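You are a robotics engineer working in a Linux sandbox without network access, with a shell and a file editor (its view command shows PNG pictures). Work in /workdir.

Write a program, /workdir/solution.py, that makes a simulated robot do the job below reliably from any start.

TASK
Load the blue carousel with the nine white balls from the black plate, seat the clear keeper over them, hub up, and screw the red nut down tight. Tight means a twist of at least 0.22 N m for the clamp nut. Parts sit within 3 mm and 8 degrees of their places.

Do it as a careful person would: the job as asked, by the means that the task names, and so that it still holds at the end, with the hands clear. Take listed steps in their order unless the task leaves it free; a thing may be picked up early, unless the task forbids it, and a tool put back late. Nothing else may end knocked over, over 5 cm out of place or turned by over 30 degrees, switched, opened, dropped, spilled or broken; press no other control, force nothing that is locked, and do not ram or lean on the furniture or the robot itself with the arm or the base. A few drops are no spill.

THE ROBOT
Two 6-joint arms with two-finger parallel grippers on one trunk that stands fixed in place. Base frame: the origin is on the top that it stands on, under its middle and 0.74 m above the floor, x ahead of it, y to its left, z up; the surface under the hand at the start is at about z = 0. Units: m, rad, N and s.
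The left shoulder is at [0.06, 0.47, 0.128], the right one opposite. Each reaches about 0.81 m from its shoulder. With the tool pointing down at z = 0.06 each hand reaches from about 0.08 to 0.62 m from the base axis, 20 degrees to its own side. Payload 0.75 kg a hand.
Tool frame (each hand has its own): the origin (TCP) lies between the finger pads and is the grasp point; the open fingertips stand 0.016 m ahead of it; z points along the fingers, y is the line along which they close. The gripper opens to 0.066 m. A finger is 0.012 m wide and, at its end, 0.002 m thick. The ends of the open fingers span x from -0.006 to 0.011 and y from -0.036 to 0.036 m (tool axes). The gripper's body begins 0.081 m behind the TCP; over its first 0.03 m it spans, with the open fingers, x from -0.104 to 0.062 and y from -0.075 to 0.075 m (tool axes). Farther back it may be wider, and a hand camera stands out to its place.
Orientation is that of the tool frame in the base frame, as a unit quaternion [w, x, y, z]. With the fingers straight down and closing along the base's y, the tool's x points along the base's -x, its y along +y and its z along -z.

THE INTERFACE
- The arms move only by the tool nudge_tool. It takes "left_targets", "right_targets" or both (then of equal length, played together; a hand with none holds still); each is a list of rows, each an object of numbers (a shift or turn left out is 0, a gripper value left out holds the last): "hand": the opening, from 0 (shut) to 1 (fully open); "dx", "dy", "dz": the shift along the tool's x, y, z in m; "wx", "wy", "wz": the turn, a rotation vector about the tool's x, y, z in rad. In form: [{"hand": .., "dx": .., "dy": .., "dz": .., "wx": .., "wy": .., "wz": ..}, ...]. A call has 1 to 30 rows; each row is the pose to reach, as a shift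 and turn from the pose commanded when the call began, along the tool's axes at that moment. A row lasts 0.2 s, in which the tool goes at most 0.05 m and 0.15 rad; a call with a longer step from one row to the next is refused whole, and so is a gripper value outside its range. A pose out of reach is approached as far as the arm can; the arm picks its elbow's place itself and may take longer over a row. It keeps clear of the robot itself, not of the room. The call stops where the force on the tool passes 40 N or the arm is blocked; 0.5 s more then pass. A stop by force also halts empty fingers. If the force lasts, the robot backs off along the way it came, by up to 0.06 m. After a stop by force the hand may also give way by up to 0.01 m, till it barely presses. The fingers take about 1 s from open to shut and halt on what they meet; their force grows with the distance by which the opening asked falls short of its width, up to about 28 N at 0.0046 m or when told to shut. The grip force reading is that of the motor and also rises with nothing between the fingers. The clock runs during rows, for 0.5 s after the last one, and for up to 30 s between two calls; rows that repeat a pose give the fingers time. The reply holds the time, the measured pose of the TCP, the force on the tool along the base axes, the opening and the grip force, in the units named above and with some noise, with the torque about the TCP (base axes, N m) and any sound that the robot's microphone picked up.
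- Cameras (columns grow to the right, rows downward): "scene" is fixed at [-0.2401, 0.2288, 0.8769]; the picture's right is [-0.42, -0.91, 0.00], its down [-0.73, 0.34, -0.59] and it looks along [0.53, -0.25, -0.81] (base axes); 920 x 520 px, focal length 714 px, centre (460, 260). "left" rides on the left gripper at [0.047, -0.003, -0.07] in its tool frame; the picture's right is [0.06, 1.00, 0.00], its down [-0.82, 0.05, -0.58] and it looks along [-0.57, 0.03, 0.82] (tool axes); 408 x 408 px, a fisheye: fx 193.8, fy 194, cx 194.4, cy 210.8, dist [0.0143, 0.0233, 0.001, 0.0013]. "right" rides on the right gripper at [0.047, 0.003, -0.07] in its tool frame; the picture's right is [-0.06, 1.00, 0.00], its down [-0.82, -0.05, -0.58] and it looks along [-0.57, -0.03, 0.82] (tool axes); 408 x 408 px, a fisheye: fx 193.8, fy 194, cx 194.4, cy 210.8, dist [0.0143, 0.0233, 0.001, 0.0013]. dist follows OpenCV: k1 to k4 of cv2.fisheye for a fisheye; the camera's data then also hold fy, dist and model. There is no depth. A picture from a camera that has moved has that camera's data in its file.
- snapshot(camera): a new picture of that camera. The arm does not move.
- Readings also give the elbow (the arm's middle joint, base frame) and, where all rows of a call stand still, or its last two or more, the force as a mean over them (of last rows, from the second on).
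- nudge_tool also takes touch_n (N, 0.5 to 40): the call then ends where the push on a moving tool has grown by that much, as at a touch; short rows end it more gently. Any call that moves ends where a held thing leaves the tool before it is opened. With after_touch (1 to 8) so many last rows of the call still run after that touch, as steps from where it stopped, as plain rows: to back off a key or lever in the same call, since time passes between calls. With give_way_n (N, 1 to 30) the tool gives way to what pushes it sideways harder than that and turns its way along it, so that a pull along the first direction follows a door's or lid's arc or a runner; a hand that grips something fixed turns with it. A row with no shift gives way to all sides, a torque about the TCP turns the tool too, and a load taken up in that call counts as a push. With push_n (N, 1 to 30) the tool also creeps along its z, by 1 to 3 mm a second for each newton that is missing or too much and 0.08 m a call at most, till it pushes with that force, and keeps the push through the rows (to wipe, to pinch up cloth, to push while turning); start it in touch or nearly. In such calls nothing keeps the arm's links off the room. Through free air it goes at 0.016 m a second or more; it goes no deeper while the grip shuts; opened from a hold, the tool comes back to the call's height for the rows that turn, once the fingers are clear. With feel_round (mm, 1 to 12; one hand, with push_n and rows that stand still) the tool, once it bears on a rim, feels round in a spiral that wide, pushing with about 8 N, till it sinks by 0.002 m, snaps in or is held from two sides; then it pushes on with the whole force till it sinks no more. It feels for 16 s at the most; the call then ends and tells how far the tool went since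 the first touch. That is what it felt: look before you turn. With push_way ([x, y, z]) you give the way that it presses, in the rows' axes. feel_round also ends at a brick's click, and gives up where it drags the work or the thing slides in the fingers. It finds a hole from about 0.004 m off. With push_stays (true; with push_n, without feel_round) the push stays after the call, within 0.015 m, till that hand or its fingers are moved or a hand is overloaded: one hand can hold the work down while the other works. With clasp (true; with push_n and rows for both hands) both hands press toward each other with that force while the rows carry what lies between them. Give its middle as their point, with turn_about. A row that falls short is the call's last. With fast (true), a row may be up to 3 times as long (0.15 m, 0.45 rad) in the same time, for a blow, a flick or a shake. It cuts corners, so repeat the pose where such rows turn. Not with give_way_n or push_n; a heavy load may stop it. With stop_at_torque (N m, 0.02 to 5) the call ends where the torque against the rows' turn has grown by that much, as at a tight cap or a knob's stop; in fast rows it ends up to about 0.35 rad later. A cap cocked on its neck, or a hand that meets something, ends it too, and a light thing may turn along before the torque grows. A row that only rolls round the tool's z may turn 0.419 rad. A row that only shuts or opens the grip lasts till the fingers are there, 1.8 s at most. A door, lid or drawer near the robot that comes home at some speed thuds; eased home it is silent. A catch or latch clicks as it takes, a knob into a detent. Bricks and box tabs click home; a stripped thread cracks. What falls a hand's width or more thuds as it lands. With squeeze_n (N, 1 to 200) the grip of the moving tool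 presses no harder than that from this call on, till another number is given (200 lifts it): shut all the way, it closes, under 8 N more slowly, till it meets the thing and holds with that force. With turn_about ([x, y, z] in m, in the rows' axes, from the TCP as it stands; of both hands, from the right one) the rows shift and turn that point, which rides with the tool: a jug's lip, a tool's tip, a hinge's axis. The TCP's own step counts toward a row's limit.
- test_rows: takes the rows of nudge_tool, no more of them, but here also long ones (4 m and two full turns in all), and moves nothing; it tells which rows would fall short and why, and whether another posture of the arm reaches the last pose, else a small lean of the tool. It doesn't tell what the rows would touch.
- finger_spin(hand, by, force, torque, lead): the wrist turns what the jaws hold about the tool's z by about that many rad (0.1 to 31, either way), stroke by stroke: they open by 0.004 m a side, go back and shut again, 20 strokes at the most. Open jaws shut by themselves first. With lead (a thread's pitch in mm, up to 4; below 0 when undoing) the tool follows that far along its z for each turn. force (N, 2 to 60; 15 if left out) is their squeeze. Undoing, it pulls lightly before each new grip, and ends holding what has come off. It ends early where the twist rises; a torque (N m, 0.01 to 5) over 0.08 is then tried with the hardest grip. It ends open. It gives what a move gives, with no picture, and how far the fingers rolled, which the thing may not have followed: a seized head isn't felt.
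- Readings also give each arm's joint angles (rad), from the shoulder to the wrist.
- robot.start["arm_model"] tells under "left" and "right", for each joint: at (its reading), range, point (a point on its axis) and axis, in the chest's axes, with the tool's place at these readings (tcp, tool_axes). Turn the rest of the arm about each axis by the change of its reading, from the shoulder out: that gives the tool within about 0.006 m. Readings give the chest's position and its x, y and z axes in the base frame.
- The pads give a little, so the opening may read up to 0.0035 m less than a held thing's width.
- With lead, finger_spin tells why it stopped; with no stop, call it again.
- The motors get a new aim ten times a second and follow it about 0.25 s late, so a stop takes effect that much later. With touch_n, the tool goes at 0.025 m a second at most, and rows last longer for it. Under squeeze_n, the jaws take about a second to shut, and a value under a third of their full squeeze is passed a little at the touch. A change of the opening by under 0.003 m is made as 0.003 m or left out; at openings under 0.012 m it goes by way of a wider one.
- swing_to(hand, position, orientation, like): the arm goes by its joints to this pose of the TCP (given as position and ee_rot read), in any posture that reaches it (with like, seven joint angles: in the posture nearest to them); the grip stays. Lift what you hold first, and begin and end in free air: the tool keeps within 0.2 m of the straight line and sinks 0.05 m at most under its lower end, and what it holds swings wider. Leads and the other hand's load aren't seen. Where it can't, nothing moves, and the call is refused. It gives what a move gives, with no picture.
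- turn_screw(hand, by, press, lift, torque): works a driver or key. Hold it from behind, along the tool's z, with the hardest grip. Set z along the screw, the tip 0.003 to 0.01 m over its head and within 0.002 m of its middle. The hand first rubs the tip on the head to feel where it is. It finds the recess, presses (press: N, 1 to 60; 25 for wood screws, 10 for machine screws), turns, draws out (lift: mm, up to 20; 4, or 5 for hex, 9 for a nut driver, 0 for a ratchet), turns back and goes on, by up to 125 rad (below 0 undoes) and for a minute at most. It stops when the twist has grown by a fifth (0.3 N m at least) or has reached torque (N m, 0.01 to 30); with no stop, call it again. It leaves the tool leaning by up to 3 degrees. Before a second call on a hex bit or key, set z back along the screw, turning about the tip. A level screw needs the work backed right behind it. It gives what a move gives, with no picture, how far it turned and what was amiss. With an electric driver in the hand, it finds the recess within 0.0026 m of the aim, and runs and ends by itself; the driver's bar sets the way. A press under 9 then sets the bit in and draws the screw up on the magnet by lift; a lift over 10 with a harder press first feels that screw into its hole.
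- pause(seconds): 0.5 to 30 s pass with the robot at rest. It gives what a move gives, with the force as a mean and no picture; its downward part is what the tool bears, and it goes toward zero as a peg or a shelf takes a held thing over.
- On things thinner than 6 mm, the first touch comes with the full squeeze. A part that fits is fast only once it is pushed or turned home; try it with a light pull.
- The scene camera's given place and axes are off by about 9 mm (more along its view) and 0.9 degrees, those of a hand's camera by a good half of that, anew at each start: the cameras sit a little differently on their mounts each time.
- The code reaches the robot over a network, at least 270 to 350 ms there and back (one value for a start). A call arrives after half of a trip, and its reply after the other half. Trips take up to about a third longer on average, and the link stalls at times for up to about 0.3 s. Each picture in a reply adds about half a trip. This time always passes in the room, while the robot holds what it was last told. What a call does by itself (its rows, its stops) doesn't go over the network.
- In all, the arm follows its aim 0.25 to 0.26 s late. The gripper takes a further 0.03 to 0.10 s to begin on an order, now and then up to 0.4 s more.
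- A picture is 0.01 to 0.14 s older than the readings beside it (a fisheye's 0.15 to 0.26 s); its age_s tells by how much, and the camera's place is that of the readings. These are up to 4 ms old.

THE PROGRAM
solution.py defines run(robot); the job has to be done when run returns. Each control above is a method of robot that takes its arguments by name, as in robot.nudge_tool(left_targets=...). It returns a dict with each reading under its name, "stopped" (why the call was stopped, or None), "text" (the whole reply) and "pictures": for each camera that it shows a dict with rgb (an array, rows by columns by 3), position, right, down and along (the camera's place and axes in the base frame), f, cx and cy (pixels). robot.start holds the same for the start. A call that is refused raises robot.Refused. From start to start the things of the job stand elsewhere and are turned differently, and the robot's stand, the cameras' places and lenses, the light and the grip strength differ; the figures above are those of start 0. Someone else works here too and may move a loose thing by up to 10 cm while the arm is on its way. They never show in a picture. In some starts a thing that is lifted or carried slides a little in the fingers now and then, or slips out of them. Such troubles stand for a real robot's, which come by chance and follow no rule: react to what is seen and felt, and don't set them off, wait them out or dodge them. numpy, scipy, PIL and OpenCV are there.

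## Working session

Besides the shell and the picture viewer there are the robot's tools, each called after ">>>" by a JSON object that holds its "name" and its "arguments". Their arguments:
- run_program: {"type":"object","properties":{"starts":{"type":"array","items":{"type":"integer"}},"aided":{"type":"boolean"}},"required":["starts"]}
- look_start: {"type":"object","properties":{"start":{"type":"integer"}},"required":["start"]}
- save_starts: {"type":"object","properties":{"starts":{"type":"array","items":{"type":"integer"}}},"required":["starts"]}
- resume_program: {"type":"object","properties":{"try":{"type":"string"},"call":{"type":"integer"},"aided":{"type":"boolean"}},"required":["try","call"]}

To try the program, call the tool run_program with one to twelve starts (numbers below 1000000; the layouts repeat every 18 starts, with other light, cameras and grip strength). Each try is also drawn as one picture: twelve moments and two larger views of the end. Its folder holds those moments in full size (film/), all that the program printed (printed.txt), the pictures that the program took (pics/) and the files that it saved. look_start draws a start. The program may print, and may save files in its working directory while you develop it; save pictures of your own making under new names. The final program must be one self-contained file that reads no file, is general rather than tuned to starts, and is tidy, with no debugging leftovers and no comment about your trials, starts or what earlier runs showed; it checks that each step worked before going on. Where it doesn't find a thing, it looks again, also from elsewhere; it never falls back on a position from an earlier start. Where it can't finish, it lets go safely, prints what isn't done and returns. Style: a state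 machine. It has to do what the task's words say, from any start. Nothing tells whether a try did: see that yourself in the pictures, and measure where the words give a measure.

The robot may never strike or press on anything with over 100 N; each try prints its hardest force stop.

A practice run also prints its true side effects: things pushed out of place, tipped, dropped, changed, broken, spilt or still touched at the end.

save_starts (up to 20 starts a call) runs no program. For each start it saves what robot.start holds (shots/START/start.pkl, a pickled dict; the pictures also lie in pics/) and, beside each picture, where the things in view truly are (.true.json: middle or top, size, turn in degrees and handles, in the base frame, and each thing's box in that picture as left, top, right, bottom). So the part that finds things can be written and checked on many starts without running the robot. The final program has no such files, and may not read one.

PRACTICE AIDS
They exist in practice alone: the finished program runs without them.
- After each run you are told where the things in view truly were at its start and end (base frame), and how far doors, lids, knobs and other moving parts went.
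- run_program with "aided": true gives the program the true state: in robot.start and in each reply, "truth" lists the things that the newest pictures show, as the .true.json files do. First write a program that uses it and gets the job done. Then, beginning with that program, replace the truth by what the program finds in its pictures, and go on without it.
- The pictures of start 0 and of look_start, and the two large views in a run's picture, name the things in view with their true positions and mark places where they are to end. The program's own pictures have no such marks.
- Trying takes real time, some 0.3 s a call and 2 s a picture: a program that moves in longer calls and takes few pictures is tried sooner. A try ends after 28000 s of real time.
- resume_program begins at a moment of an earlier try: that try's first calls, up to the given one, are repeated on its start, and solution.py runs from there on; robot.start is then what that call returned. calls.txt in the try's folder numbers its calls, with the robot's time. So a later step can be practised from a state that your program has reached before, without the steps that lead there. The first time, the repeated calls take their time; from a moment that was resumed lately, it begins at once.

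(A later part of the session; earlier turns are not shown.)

>>> {"name": "run_program", "arguments": {"starts": [122,114,123,124,125,126,127,128,129,130,131,132], "aided": true}}

```text
start 122: the program ran to its end; ended at 623 s after 234 calls; force stops 0; side effects: none; picture: runs/017_start122/film.png
truly, at the start (base frame, m): scan carousel middle [0.176, 0.005, 0.041], turned -89.0 degrees; sample ball middle [0.204, 0.304, 0.031], turned -94.0 degrees; sample ball middle [0.2, 0.234, 0.031], turned -94.0 degrees; sample ball middle [0.195, 0.165, 0.031], turned -94.0 degrees; sample ball middle [0.274, 0.3, 0.031], turned -94.0 degrees; sample ball middle [0.269, 0.23, 0.031], turned -94.0 degrees; sample ball middle [0.265, 0.16, 0.031], turned -94.0 degrees; sample ball middle [0.344, 0.295, 0.031], turned -94.0 degrees; sample ball middle [0.339, 0.226, 0.031], turned -94.0 degrees; sample ball middle [0.335, 0.156, 0.031], turned -94.0 degrees; ball keeper middle [0.067, -0.256, 0.009], turned -102.0 degrees; clamp nut middle [0.315, -0.15, 0.009], turned -171.0 degrees; pocket plate middle [0.269, 0.23, 0.008], turned -94.0 degrees
truly, at the end (base frame, m): scan carousel middle [0.172, 0.011, 0.041], turned -94.0 degrees; sample ball middle [0.215, -0.048, 0.031], turned -64.0 degrees; sample ball middle [0.168, -0.061, 0.031], turned -87.0 degrees; sample ball middle [0.101, 0.003, 0.031], turned -66.0 degrees; sample ball middle [0.201, 0.076, 0.031], turned -98.0 degrees; sample ball middle [0.242, -0.007, 0.031], turned -23.0 degrees; sample ball middle [0.237, 0.042, 0.031], turned -106.0 degrees; sample ball middle [0.152, 0.08, 0.031], turned -173.0 degrees; sample ball middle [0.123, -0.042, 0.031], turned -62.0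 degrees; sample ball middle [0.112, 0.05, 0.031], turned -128.0 degrees; ball keeper middle [0.173, 0.011, 0.056], turned -134.0 degrees; clamp nut middle [0.172, 0.01, 0.073], turned -11.0 degrees; pocket plate middle [0.269, 0.23, 0.008], turned -94.0 degrees
The nut bore a twist of 0.40 N m.
Done.

start 114: the program ran to its end; ended at 588 s after 220 calls; force stops 0; side effects: none; picture: runs/017_start114/film.png
truly, at the start (base frame, m): scan carousel middle [0.285, -0.013, 0.041], turned -90.0 degrees; sample ball middle [0.132, 0.334, 0.031], turned -122.0 degrees; sample ball middle [0.094, 0.275, 0.031], turned -122.0 degrees; sample ball middle [0.057, 0.216, 0.031], turned -122.0 degrees; sample ball middle [0.191, 0.297, 0.031], turned -122.0 degrees; sample ball middle [0.154, 0.238, 0.031], turned -122.0 degrees; sample ball middle [0.116, 0.179, 0.031], turned -122.0 degrees; sample ball middle [0.25, 0.26, 0.031], turned -122.0 degrees; sample ball middle [0.213, 0.2, 0.031], turned -122.0 degrees; sample ball middle [0.175, 0.141, 0.031], turned -122.0 degrees; ball keeper middle [0.182, -0.238, 0.009], turned -98.0 degrees; clamp nut middle [0.443, -0.049, 0.009], turned -164.0 degrees; pocket plate middle [0.154, 0.238, 0.008], turned -122.0 degrees; battery pack middle [0.308, -0.844, 0.014], turned -4.0 degrees; turntable platter middle [0.222, -0.828, 0.005], turned -90.0 degrees
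truly, at the end (base frame, m): scan carousel middle [0.284, -0.011, 0.041], turned -91.0 degrees; sample ball middle [0.223, 0.026, 0.031], turned -167.0 degrees; sample ball middle [0.261, 0.057, 0.031], turned -83.0 degrees; sample ball middle [0.282, -0.084, 0.031], turned 20.0 degrees; sample ball middle [0.31, 0.055, 0.031], turned -130.0 degrees; sample ball middle [0.329, -0.068, 0.031], turned -136.0 degrees; sample ball middle [0.355, -0.026, 0.031], turned -125.0 degrees; sample ball middle [0.213, -0.022, 0.031], turned -139.0 degrees; sample ball middle [0.347, 0.023, 0.031], turned -144.0 degrees; sample ball middle [0.236, -0.066, 0.031], turned -70.0 degrees; ball keeper middle [0.285, -0.011, 0.056], turned -92.0 degrees; clamp nut middle [0.284, -0.012, 0.073], turned -155.0 degrees; pocket plate middle [0.153, 0.238, 0.008], turned -122.0 degrees; battery pack middle [0.308, -0.844, 0.014], turned -4.0 degrees; turntable platter middle [0.222, -0.828, 0.005], turned -90.0 degrees
The nut bore a twist of 0.38 N m.
Done.

start 123: the program ran to its end; ended at 625 s after 226 calls; force stops 0; side effects: none; picture: runs/017_start123/film.png
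truly, at the start (base frame, m): scan carousel middle [0.238, 0.0, 0.041], turned -97.0 degrees; sample ball middle [0.211, 0.359, 0.031], turned -114.0 degrees; sample ball middle [0.182, 0.295, 0.031], turned -114.0 degrees; sample ball middle [0.153, 0.231, 0.031], turned -114.0 degrees; sample ball middle [0.274, 0.33, 0.031], turned -114.0 degrees; sample ball middle [0.246, 0.266, 0.031], turned -114.0 degrees; sample ball middle [0.217, 0.202, 0.031], turned -114.0 degrees; sample ball middle [0.338, 0.301, 0.031], turned -114.0 degrees; sample ball middle [0.31, 0.237, 0.031], turned -114.0 degrees; sample ball middle [0.281, 0.173, 0.031], turned -114.0 degrees; ball keeper middle [0.194, -0.255, 0.009], turned -110.0 degrees; clamp nut middle [0.443, -0.058, 0.009], turned -159.0 degrees; pocket plate middle [0.246, 0.266, 0.008], turned -114.0 degrees; battery pack middle [0.308, -0.844, 0.014], turned -4.0 degrees; turntable platter middle [0.222, -0.828, 0.005], turned -90.0 degrees
truly, at the end (base frame, m): scan carousel middle [0.237, 0.0, 0.041], turned -98.0 degrees; sample ball middle [0.271, 0.064, 0.031], turned -121.0 degrees; sample ball middle [0.18, 0.044, 0.031], turned -17.0 degrees; sample ball middle [0.228, -0.071, 0.031], turned 0.0 degrees; sample ball middle [0.222, 0.07, 0.031], turned -149.0 degrees; sample ball middle [0.306, -0.022, 0.031], turned -52.0 degrees; sample ball middle [0.276, -0.061, 0.031], turned -140.0 degrees; sample ball middle [0.165, -0.003, 0.031], turned -138.0 degrees; sample ball middle [0.304, 0.027, 0.031], turned -172.0 degrees; sample ball middle [0.184, -0.049, 0.031], turned -81.0 degrees; ball keeper middle [0.238, 0.0, 0.056], turned -138.0 degrees; clamp nut middle [0.237, 0.0, 0.073], turned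 146.0 degrees; pocket plate middle [0.246, 0.266, 0.008], turned -114.0 degrees; battery pack middle [0.308, -0.844, 0.014], turned -4.0 degrees; turntable platter middle [0.222, -0.828, 0.005], turned -90.0 degrees
The nut bore a twist of 0.45 N m.
Done.

start 124: the program ran to its end; ended at 631 s after 235 calls; force stops 0; side effects: none; picture: runs/017_start124/film.png
truly, at the start (base frame, m): scan carousel middle [0.245, 0.063, 0.041], turned -88.0 degrees; sample ball middle [0.224, 0.37, 0.031], turned -80.0 degrees; sample ball middle [0.236, 0.301, 0.031], turned -80.0 degrees; sample ball middle [0.249, 0.232, 0.031], turned -80.0 degrees; sample ball middle [0.293, 0.383, 0.031], turned -80.0 degrees; sample ball middle [0.305, 0.314, 0.031], turned -80.0 degrees; sample ball middle [0.318, 0.245, 0.031], turned -80.0 degrees; sample ball middle [0.361, 0.395, 0.031], turned -80.0 degrees; sample ball middle [0.374, 0.326, 0.031], turned -80.0 degrees; sample ball middle [0.387, 0.258, 0.031], turned -80.0 degrees; ball keeper middle [0.15, -0.243, 0.009], turned -50.0 degrees; clamp nut middle [0.27, -0.074, 0.009], turned 165.0 degrees; pocket plate middle [0.305, 0.314, 0.008], turned -80.0 degrees; battery pack middle [0.258, -0.794, 0.014], turned -4.0 degrees; turntable platter middle [0.172, -0.778, 0.005], turned -90.0 degrees; laser head middle [0.33, -0.856, 0.017], turned -90.0 degrees
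truly, at the end (base frame, m): scan carousel middle [0.244, 0.065, 0.041], turned -89.0 degrees; sample ball middle [0.267, 0.133, 0.031], turned -86.0 degrees; sample ball middle [0.217, 0.132, 0.031], turned -138.0 degrees; sample ball middle [0.246, -0.007, 0.031], turned 11.0 degrees; sample ball middle [0.291, 0.011, 0.031], turned -127.0 degrees; sample ball middle [0.305, 0.102, 0.031], turned -143.0 degrees; sample ball middle [0.199, 0.008, 0.031], turned -46.0 degrees; sample ball middle [0.173, 0.05, 0.031], turned -110.0 degrees; sample ball middle [0.181, 0.099, 0.031], turned -133.0 degrees; sample ball middle [0.315, 0.054, 0.031], turned -18.0 degrees; ball keeper middle [0.244, 0.065, 0.056], turned -8.0 degrees; clamp nut middle [0.244, 0.065, 0.073], turned 157.0 degrees; pocket plate middle [0.305, 0.314, 0.008], turned -80.0 degrees; battery pack middle [0.258, -0.794, 0.014], turned -4.0 degrees; turntable platter middle [0.172, -0.778, 0.005], turned -90.0 degrees; laser head middle [0.33, -0.856, 0.017], turned -90.0 degrees
The nut bore a twist of 0.32 N m.
Done.

start 125: the program ran to its end; ended at 612 s after 218 calls; force stops 0; side effects: none; picture: runs/017_start125/film.png
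truly, at the start (base frame, m): scan carousel middle [0.222, -0.05, 0.041], turned -88.0 degrees; sample ball middle [0.103, 0.241, 0.031], turned -83.0 degrees; sample ball middle [0.112, 0.171, 0.031], turned -83.0 degrees; sample ball middle [0.121, 0.102, 0.031], turned -83.0 degrees; sample ball middle [0.173, 0.25, 0.031], turned -83.0 degrees; sample ball middle [0.181, 0.18, 0.031], turned -83.0 degrees; sample ball middle [0.19, 0.111, 0.031], turned -83.0 degrees; sample ball middle [0.242, 0.258, 0.031], turned -83.0 degrees; sample ball middle [0.251, 0.189, 0.031], turned -83.0 degrees; sample ball middle [0.259, 0.119, 0.031], turned -83.0 degrees; ball keeper middle [0.21, -0.299, 0.009], turned -86.0 degrees; clamp nut middle [0.366, -0.075, 0.009], turned 156.0 degrees; pocket plate middle [0.181, 0.18, 0.008], turned -83.0 degrees
truly, at the end (base frame, m): scan carousel middle [0.223, -0.052, 0.041], turned -89.0 degrees; sample ball middle [0.27, -0.107, 0.031], turned -101.0 degrees; sample ball middle [0.177, -0.108, 0.031], turned -20.0 degrees; sample ball middle [0.224, -0.125, 0.031], turned -79.0 degrees; sample ball middle [0.285, -0.016, 0.031], turned -102.0 degrees; sample ball middle [0.197, 0.015, 0.031], turned -4.0 degrees; sample ball middle [0.152, -0.066, 0.031], turned -63.0 degrees; sample ball middle [0.16, -0.017, 0.031], turned -142.0 degrees; sample ball middle [0.247, 0.015, 0.031], turned -96.0 degrees; sample ball middle [0.294, -0.064, 0.031], turned -67.0 degrees; ball keeper middle [0.223, -0.052, 0.056], turned -49.0 degrees; clamp nut middle [0.223, -0.053, 0.073], turned 175.0 degrees; pocket plate middle [0.181, 0.18, 0.008], turned -83.0 degrees
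The nut bore a twist of 0.37 N m.
Done.

start 126: the program ran to its end; ended at 614 s after 227 calls; force stops 0; side effects: none; picture: runs/017_start126/film.png
truly, at the start (base frame, m): scan carousel middle [0.238, -0.023, 0.041], turned -86.0 degrees; sample ball middle [0.246, 0.286, 0.031], turned -96.0 degrees; sample ball middle [0.238, 0.217, 0.031], turned -96.0 degrees; sample ball middle [0.23, 0.147, 0.031], turned -96.0 degrees; sample ball middle [0.315, 0.279, 0.031], turned -96.0 degrees; sample ball middle [0.308, 0.209, 0.031], turned -96.0 degrees; sample ball middle [0.3, 0.14, 0.031], turned -96.0 degrees; sample ball middle [0.385, 0.271, 0.031], turned -96.0 degrees; sample ball middle [0.377, 0.202, 0.031], turned -96.0 degrees; sample ball middle [0.37, 0.132, 0.031], turned -96.0 degrees; ball keeper middle [0.28, -0.289, 0.009], turned -52.0 degrees; clamp nut middle [0.395, -0.126, 0.009], turned -157.0 degrees; pocket plate middle [0.308, 0.209, 0.008], turned -96.0 degrees
truly, at the end (base frame, m): scan carousel middle [0.236, -0.022, 0.041], turned -88.0 degrees; sample ball middle [0.173, 0.012, 0.031], turned -155.0 degrees; sample ball middle [0.258, 0.047, 0.031], turned -74.0 degrees; sample ball middle [0.209, 0.045, 0.031], turned -104.0 degrees; sample ball middle [0.308, -0.032, 0.031], turned -145.0 degrees; sample ball middle [0.192, -0.079, 0.031], turned -58.0 degrees; sample ball middle [0.297, 0.016, 0.031], turned -119.0 degrees; sample ball middle [0.239, -0.094, 0.031], turned -111.0 degrees; sample ball middle [0.166, -0.037, 0.031], turned -115.0 degrees; sample ball middle [0.285, -0.075, 0.031], turned -59.0 degrees; ball keeper middle [0.236, -0.021, 0.056], turned -8.0 degrees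; clamp nut middle [0.236, -0.022, 0.073], turned -168.0 degrees; pocket plate middle [0.308, 0.209, 0.008], turned -96.0 degrees; battery pack middle [0.308, -0.844, 0.014], turned -4.0 degrees; turntable platter middle [0.222, -0.828, 0.005], turned -90.0 degrees
fetch_keeper: the fingers missed the keeper
The nut bore a twist of 0.38 N m.
Done.

start 127: the program ran to its end; ended at 664 s after 243 calls; force stops 0; side effects: none; picture: runs/017_start127/film.png
truly, at the start (base frame, m): scan carousel middle [0.27, -0.01, 0.041], turned -92.0 degrees; sample ball middle [0.115, 0.294, 0.031], turned -82.0 degrees; sample ball middle [0.125, 0.225, 0.031], turned -82.0 degrees; sample ball middle [0.135, 0.156, 0.031], turned -82.0 degrees; sample ball middle [0.185, 0.304, 0.031], turned -82.0 degrees; sample ball middle [0.195, 0.235, 0.031], turned -82.0 degrees; sample ball middle [0.205, 0.166, 0.031], turned -82.0 degrees; sample ball middle [0.254, 0.314, 0.031], turned -82.0 degrees; sample ball middle [0.264, 0.245, 0.031], turned -82.0 degrees; sample ball middle [0.274, 0.176, 0.031], turned -82.0 degrees; ball keeper middle [0.237, -0.272, 0.009], turned -85.0 degrees; clamp nut middle [0.456, -0.115, 0.009], turned 165.0 degrees; pocket plate middle [0.195, 0.235, 0.008], turned -82.0 degrees
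truly, at the end (base frame, m): scan carousel middle [0.269, -0.009, 0.041], turned -93.0 degrees; sample ball middle [0.209, 0.03, 0.031], turned -121.0 degrees; sample ball middle [0.298, 0.057, 0.031], turned -67.0 degrees; sample ball middle [0.34, -0.026, 0.031], turned -95.0 degrees; sample ball middle [0.248, 0.059, 0.031], turned -68.0 degrees; sample ball middle [0.198, -0.018, 0.031], turned -88.0 degrees; sample ball middle [0.266, -0.081, 0.031], turned 21.0 degrees; sample ball middle [0.334, 0.023, 0.031], turned -134.0 degrees; sample ball middle [0.313, -0.067, 0.031], turned -124.0 degrees; sample ball middle [0.22, -0.062, 0.031], turned -45.0 degrees; ball keeper middle [0.269, -0.009, 0.056], turned -53.0 degrees; clamp nut middle [0.269, -0.009, 0.073], turned 154.0 degrees; pocket plate middle [0.194, 0.235, 0.008], turned -82.0 degrees; battery pack middle [0.308, -0.844, 0.014], turned -4.0 degrees; turntable platter middle [0.222, -0.828, 0.005], turned -90.0 degrees
The nut bore a twist of 0.42 N m.
Done.

start 128: the program ran to its end; ended at 636 s after 229 calls; force stops 0; side effects: none; picture: runs/017_start128/film.png
truly, at the start (base frame, m): scan carousel middle [0.283, -0.056, 0.041], turned -87.0 degrees; sample ball middle [0.054, 0.243, 0.031], turned -94.0 degrees; sample ball middle [0.05, 0.173, 0.031], turned -94.0 degrees; sample ball middle [0.046, 0.104, 0.031], turned -94.0 degrees; sample ball middle [0.124, 0.239, 0.031], turned -94.0 degrees; sample ball middle [0.12, 0.169, 0.031], turned -94.0 degrees; sample ball middle [0.116, 0.099, 0.031], turned -94.0 degrees; sample ball middle [0.194, 0.235, 0.031], turned -94.0 degrees; sample ball middle [0.19, 0.165, 0.031], turned -94.0 degrees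; sample ball middle [0.186, 0.095, 0.031], turned -94.0 degrees; ball keeper middle [0.249, -0.351, 0.009], turned -88.0 degrees; clamp nut middle [0.334, -0.208, 0.009], turned -164.0 degrees; pocket plate middle [0.12, 0.169, 0.008], turned -94.0 degrees
truly, at the end (base frame, m): scan carousel middle [0.283, -0.055, 0.041], turned -88.0 degrees; sample ball middle [0.354, -0.065, 0.031], turned -81.0 degrees; sample ball middle [0.304, 0.013, 0.031], turned -54.0 degrees; sample ball middle [0.219, -0.022, 0.031], turned 106.0 degrees; sample ball middle [0.331, -0.109, 0.031], turned -109.0 degrees; sample ball middle [0.286, -0.128, 0.031], turned -150.0 degrees; sample ball middle [0.255, 0.011, 0.031], turned -20.0 degrees; sample ball middle [0.343, -0.017, 0.031], turned -129.0 degrees; sample ball middle [0.212, -0.071, 0.031], turned -95.0 degrees; sample ball middle [0.239, -0.113, 0.031], turned -118.0 degrees; ball keeper middle [0.283, -0.055, 0.056], turned -47.0 degrees; clamp nut middle [0.283, -0.056, 0.073], turned -178.0 degrees; pocket plate middle [0.12, 0.169, 0.008], turned -94.0 degrees
The nut bore a twist of 0.46 N m.
Done.

start 129: the program ran to its end; ended at 613 s after 229 calls; force stops 0; side effects: none; picture: runs/017_start129/film.png
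truly, at the start (base frame, m): scan carousel middle [0.234, -0.033, 0.041], turned -101.0 degrees; sample ball middle [0.183, 0.27, 0.031], turned -82.0 degrees; sample ball middle [0.192, 0.2, 0.031], turned -82.0 degrees; sample ball middle [0.201, 0.131, 0.031], turned -82.0 degrees; sample ball middle [0.252, 0.279, 0.031], turned -82.0 degrees; sample ball middle [0.261, 0.21, 0.031], turned -82.0 degrees; sample ball middle [0.271, 0.14, 0.031], turned -82.0 degrees; sample ball middle [0.322, 0.288, 0.031], turned -82.0 degrees; sample ball middle [0.331, 0.219, 0.031], turned -82.0 degrees; sample ball middle [0.34, 0.149, 0.031], turned -82.0 degrees; ball keeper middle [0.296, -0.34, 0.009], turned -109.0 degrees; clamp nut middle [0.43, -0.123, 0.009], turned -169.0 degrees; pocket plate middle [0.261, 0.21, 0.008], turned -82.0 degrees
truly, at the end (base frame, m): scan carousel middle [0.234, -0.034, 0.041], turned -101.0 degrees; sample ball middle [0.162, -0.032, 0.031], turned -62.0 degrees; sample ball middle [0.271, 0.027, 0.031], turned -89.0 degrees; sample ball middle [0.268, -0.097, 0.031], turned -120.0 degrees; sample ball middle [0.177, -0.079, 0.031], turned -62.0 degrees; sample ball middle [0.302, -0.011, 0.031], turned 15.0 degrees; sample ball middle [0.219, -0.105, 0.031], turned -63.0 degrees; sample ball middle [0.301, -0.061, 0.031], turned -141.0 degrees; sample ball middle [0.18, 0.013, 0.031], turned -3.0 degrees; sample ball middle [0.223, 0.037, 0.031], turned -77.0 degrees; ball keeper middle [0.234, -0.033, 0.056], turned -61.0 degrees; clamp nut middle [0.234, -0.034, 0.073], turned 175.0 degrees; pocket plate middle [0.262, 0.21, 0.008], turned -82.0 degrees
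The nut bore a twist of 0.40 N m.
Done.

start 130: the program ran to its end; ended at 606 s after 216 calls; force stops 0; side effects: none; picture: runs/017_start130/film.png
truly, at the start (base frame, m): scan carousel middle [0.235, -0.013, 0.041], turned -90.0 degrees; sample ball middle [0.015, 0.264, 0.031], turned -58.0 degrees; sample ball middle [0.052, 0.204, 0.031], turned -58.0 degrees; sample ball middle [0.089, 0.145, 0.031], turned -58.0 degrees; sample ball middle [0.075, 0.301, 0.031], turned -58.0 degrees; sample ball middle [0.112, 0.242, 0.031], turned -58.0 degrees; sample ball middle [0.149, 0.182, 0.031], turned -58.0 degrees; sample ball middle [0.134, 0.338, 0.031], turned -58.0 degrees; sample ball middle [0.171, 0.279, 0.031], turned -58.0 degrees; sample ball middle [0.208, 0.219, 0.031], turned -58.0 degrees; ball keeper middle [0.206, -0.288, 0.009], turned -95.0 degrees; clamp nut middle [0.433, -0.036, 0.009], turned 167.0 degrees; pocket plate middle [0.112, 0.242, 0.008], turned -58.0 degrees; battery pack middle [0.258, -0.844, 0.014], turned -4.0 degrees
truly, at the end (base frame, m): scan carousel middle [0.236, -0.017, 0.041], turned -92.0 degrees; sample ball middle [0.214, 0.051, 0.031], turned -25.0 degrees; sample ball middle [0.279, -0.075, 0.031], turned -54.0 degrees; sample ball middle [0.164, -0.027, 0.031], turned -28.0 degrees; sample ball middle [0.175, 0.021, 0.031], turned -82.0 degrees; sample ball middle [0.306, -0.033, 0.031], turned -58.0 degrees; sample ball middle [0.187, -0.071, 0.031], turned -3.0 degrees; sample ball middle [0.263, 0.049, 0.031], turned -61.0 degrees; sample ball middle [0.299, 0.016, 0.031], turned -106.0 degrees; sample ball middle [0.232, -0.09, 0.031], turned 49.0 degrees;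 ball keeper middle [0.236, -0.017, 0.056], turned -92.0 degrees; clamp nut middle [0.235, -0.018, 0.073], turned 154.0 degrees; pocket plate middle [0.112, 0.241, 0.008], turned -58.0 degrees; battery pack middle [0.258, -0.844, 0.014], turned -4.0 degrees
The nut bore a twist of 0.38 N m.
Done.

start 131: the program ran to its end; ended at 664 s after 234 calls; force stops 0; side effects: none; picture: runs/017_start131/film.png
truly, at the start (base frame, m): scan carousel middle [0.214, -0.047, 0.041], turned -92.0 degrees; sample ball middle [0.214, 0.242, 0.031], turned -86.0 degrees; sample ball middle [0.219, 0.172, 0.031], turned -86.0 degrees; sample ball middle [0.223, 0.102, 0.031], turned -86.0 degrees; sample ball middle [0.283, 0.247, 0.031], turned -86.0 degrees; sample ball middle [0.288, 0.177, 0.031], turned -86.0 degrees; sample ball middle [0.293, 0.107, 0.031], turned -86.0 degrees; sample ball middle [0.353, 0.251, 0.031], turned -86.0 degrees; sample ball middle [0.358, 0.182, 0.031], turned -86.0 degrees; sample ball middle [0.363, 0.112, 0.031], turned -86.0 degrees; ball keeper middle [0.283, -0.324, 0.009], turned -99.0 degrees; clamp nut middle [0.357, -0.151, 0.009], turned 149.0 degrees; pocket plate middle [0.288, 0.177, 0.008], turned -86.0 degrees
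truly, at the end (base frame, m): scan carousel middle [0.214, -0.047, 0.041], turned -92.0 degrees; sample ball middle [0.259, -0.104, 0.031], turned -140.0 degrees; sample ball middle [0.212, -0.119, 0.031], turned -81.0 degrees; sample ball middle [0.241, 0.02, 0.031], turned -51.0 degrees; sample ball middle [0.166, -0.101, 0.031], turned -64.0 degrees; sample ball middle [0.191, 0.021, 0.031], turned -28.0 degrees; sample ball middle [0.143, -0.058, 0.031], turned -58.0 degrees; sample ball middle [0.285, -0.062, 0.031], turned -132.0 degrees; sample ball middle [0.153, -0.01, 0.031], turned -126.0 degrees; sample ball middle [0.277, -0.013, 0.031], turned -117.0 degrees; ball keeper middle [0.215, -0.046, 0.056], turned -91.0 degrees; clamp nut middle [0.214, -0.047, 0.073], turned 123.0 degrees; pocket plate middle [0.288, 0.177, 0.008], turned -86.0 degrees
seat_keeper: the right arm was stopped: stopped in row 6 (right hand): the held thing left the tool; the commanded pose is now the measured one
The nut bore a twist of 0.41 N m.
Done.

start 132: the program ran to its end; ended at 616 s after 229 calls; force stops 0; side effects: none; picture: runs/017_start132/film.png
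truly, at the start (base frame, m): scan carousel middle [0.285, -0.013, 0.041], turned -90.0 degrees; sample ball middle [0.132, 0.334, 0.031], turned -122.0 degrees; sample ball middle [0.094, 0.275, 0.031], turned -122.0 degrees; sample ball middle [0.057, 0.216, 0.031], turned -122.0 degrees; sample ball middle [0.191, 0.297, 0.031], turned -122.0 degrees; sample ball middle [0.154, 0.238, 0.031], turned -122.0 degrees; sample ball middle [0.116, 0.179, 0.031], turned -122.0 degrees; sample ball middle [0.25, 0.26, 0.031], turned -122.0 degrees; sample ball middle [0.213, 0.2, 0.031], turned -122.0 degrees; sample ball middle [0.175, 0.141, 0.031], turned -122.0 degrees; ball keeper middle [0.182, -0.238, 0.009], turned -98.0 degrees; clamp nut middle [0.443, -0.049, 0.009], turned -164.0 degrees; pocket plate middle [0.154, 0.238, 0.008], turned -122.0 degrees; battery pack middle [0.308, -0.844, 0.014], turned -4.0 degrees; turntable platter middle [0.222, -0.828, 0.005], turned -90.0 degrees
truly, at the end (base frame, m): scan carousel middle [0.284, -0.017, 0.041], turned -92.0 degrees; sample ball middle [0.223, 0.021, 0.031], turned -152.0 degrees; sample ball middle [0.261, 0.051, 0.031], turned -73.0 degrees; sample ball middle [0.347, 0.017, 0.031], turned -118.0 degrees; sample ball middle [0.281, -0.089, 0.031], turned -26.0 degrees; sample ball middle [0.212, -0.027, 0.031], turned -114.0 degrees; sample ball middle [0.311, 0.05, 0.031], turned -104.0 degrees; sample ball middle [0.354, -0.032, 0.031], turned -153.0 degrees; sample ball middle [0.236, -0.071, 0.031], turned -79.0 degrees; sample ball middle [0.328, -0.074, 0.031], turned -136.0 degrees; ball keeper middle [0.284, -0.016, 0.056], turned -92.0 degrees; clamp nut middle [0.284, -0.017,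 0.073], turned -162.0 degrees; pocket plate middle [0.153, 0.238, 0.008], turned -122.0 degrees; battery pack middle [0.308, -0.844, 0.014], turned -4.0 degrees; turntable platter middle [0.222, -0.828, 0.005], turned -90.0 degrees
The nut bore a twist of 0.38 N m.
Done.
```

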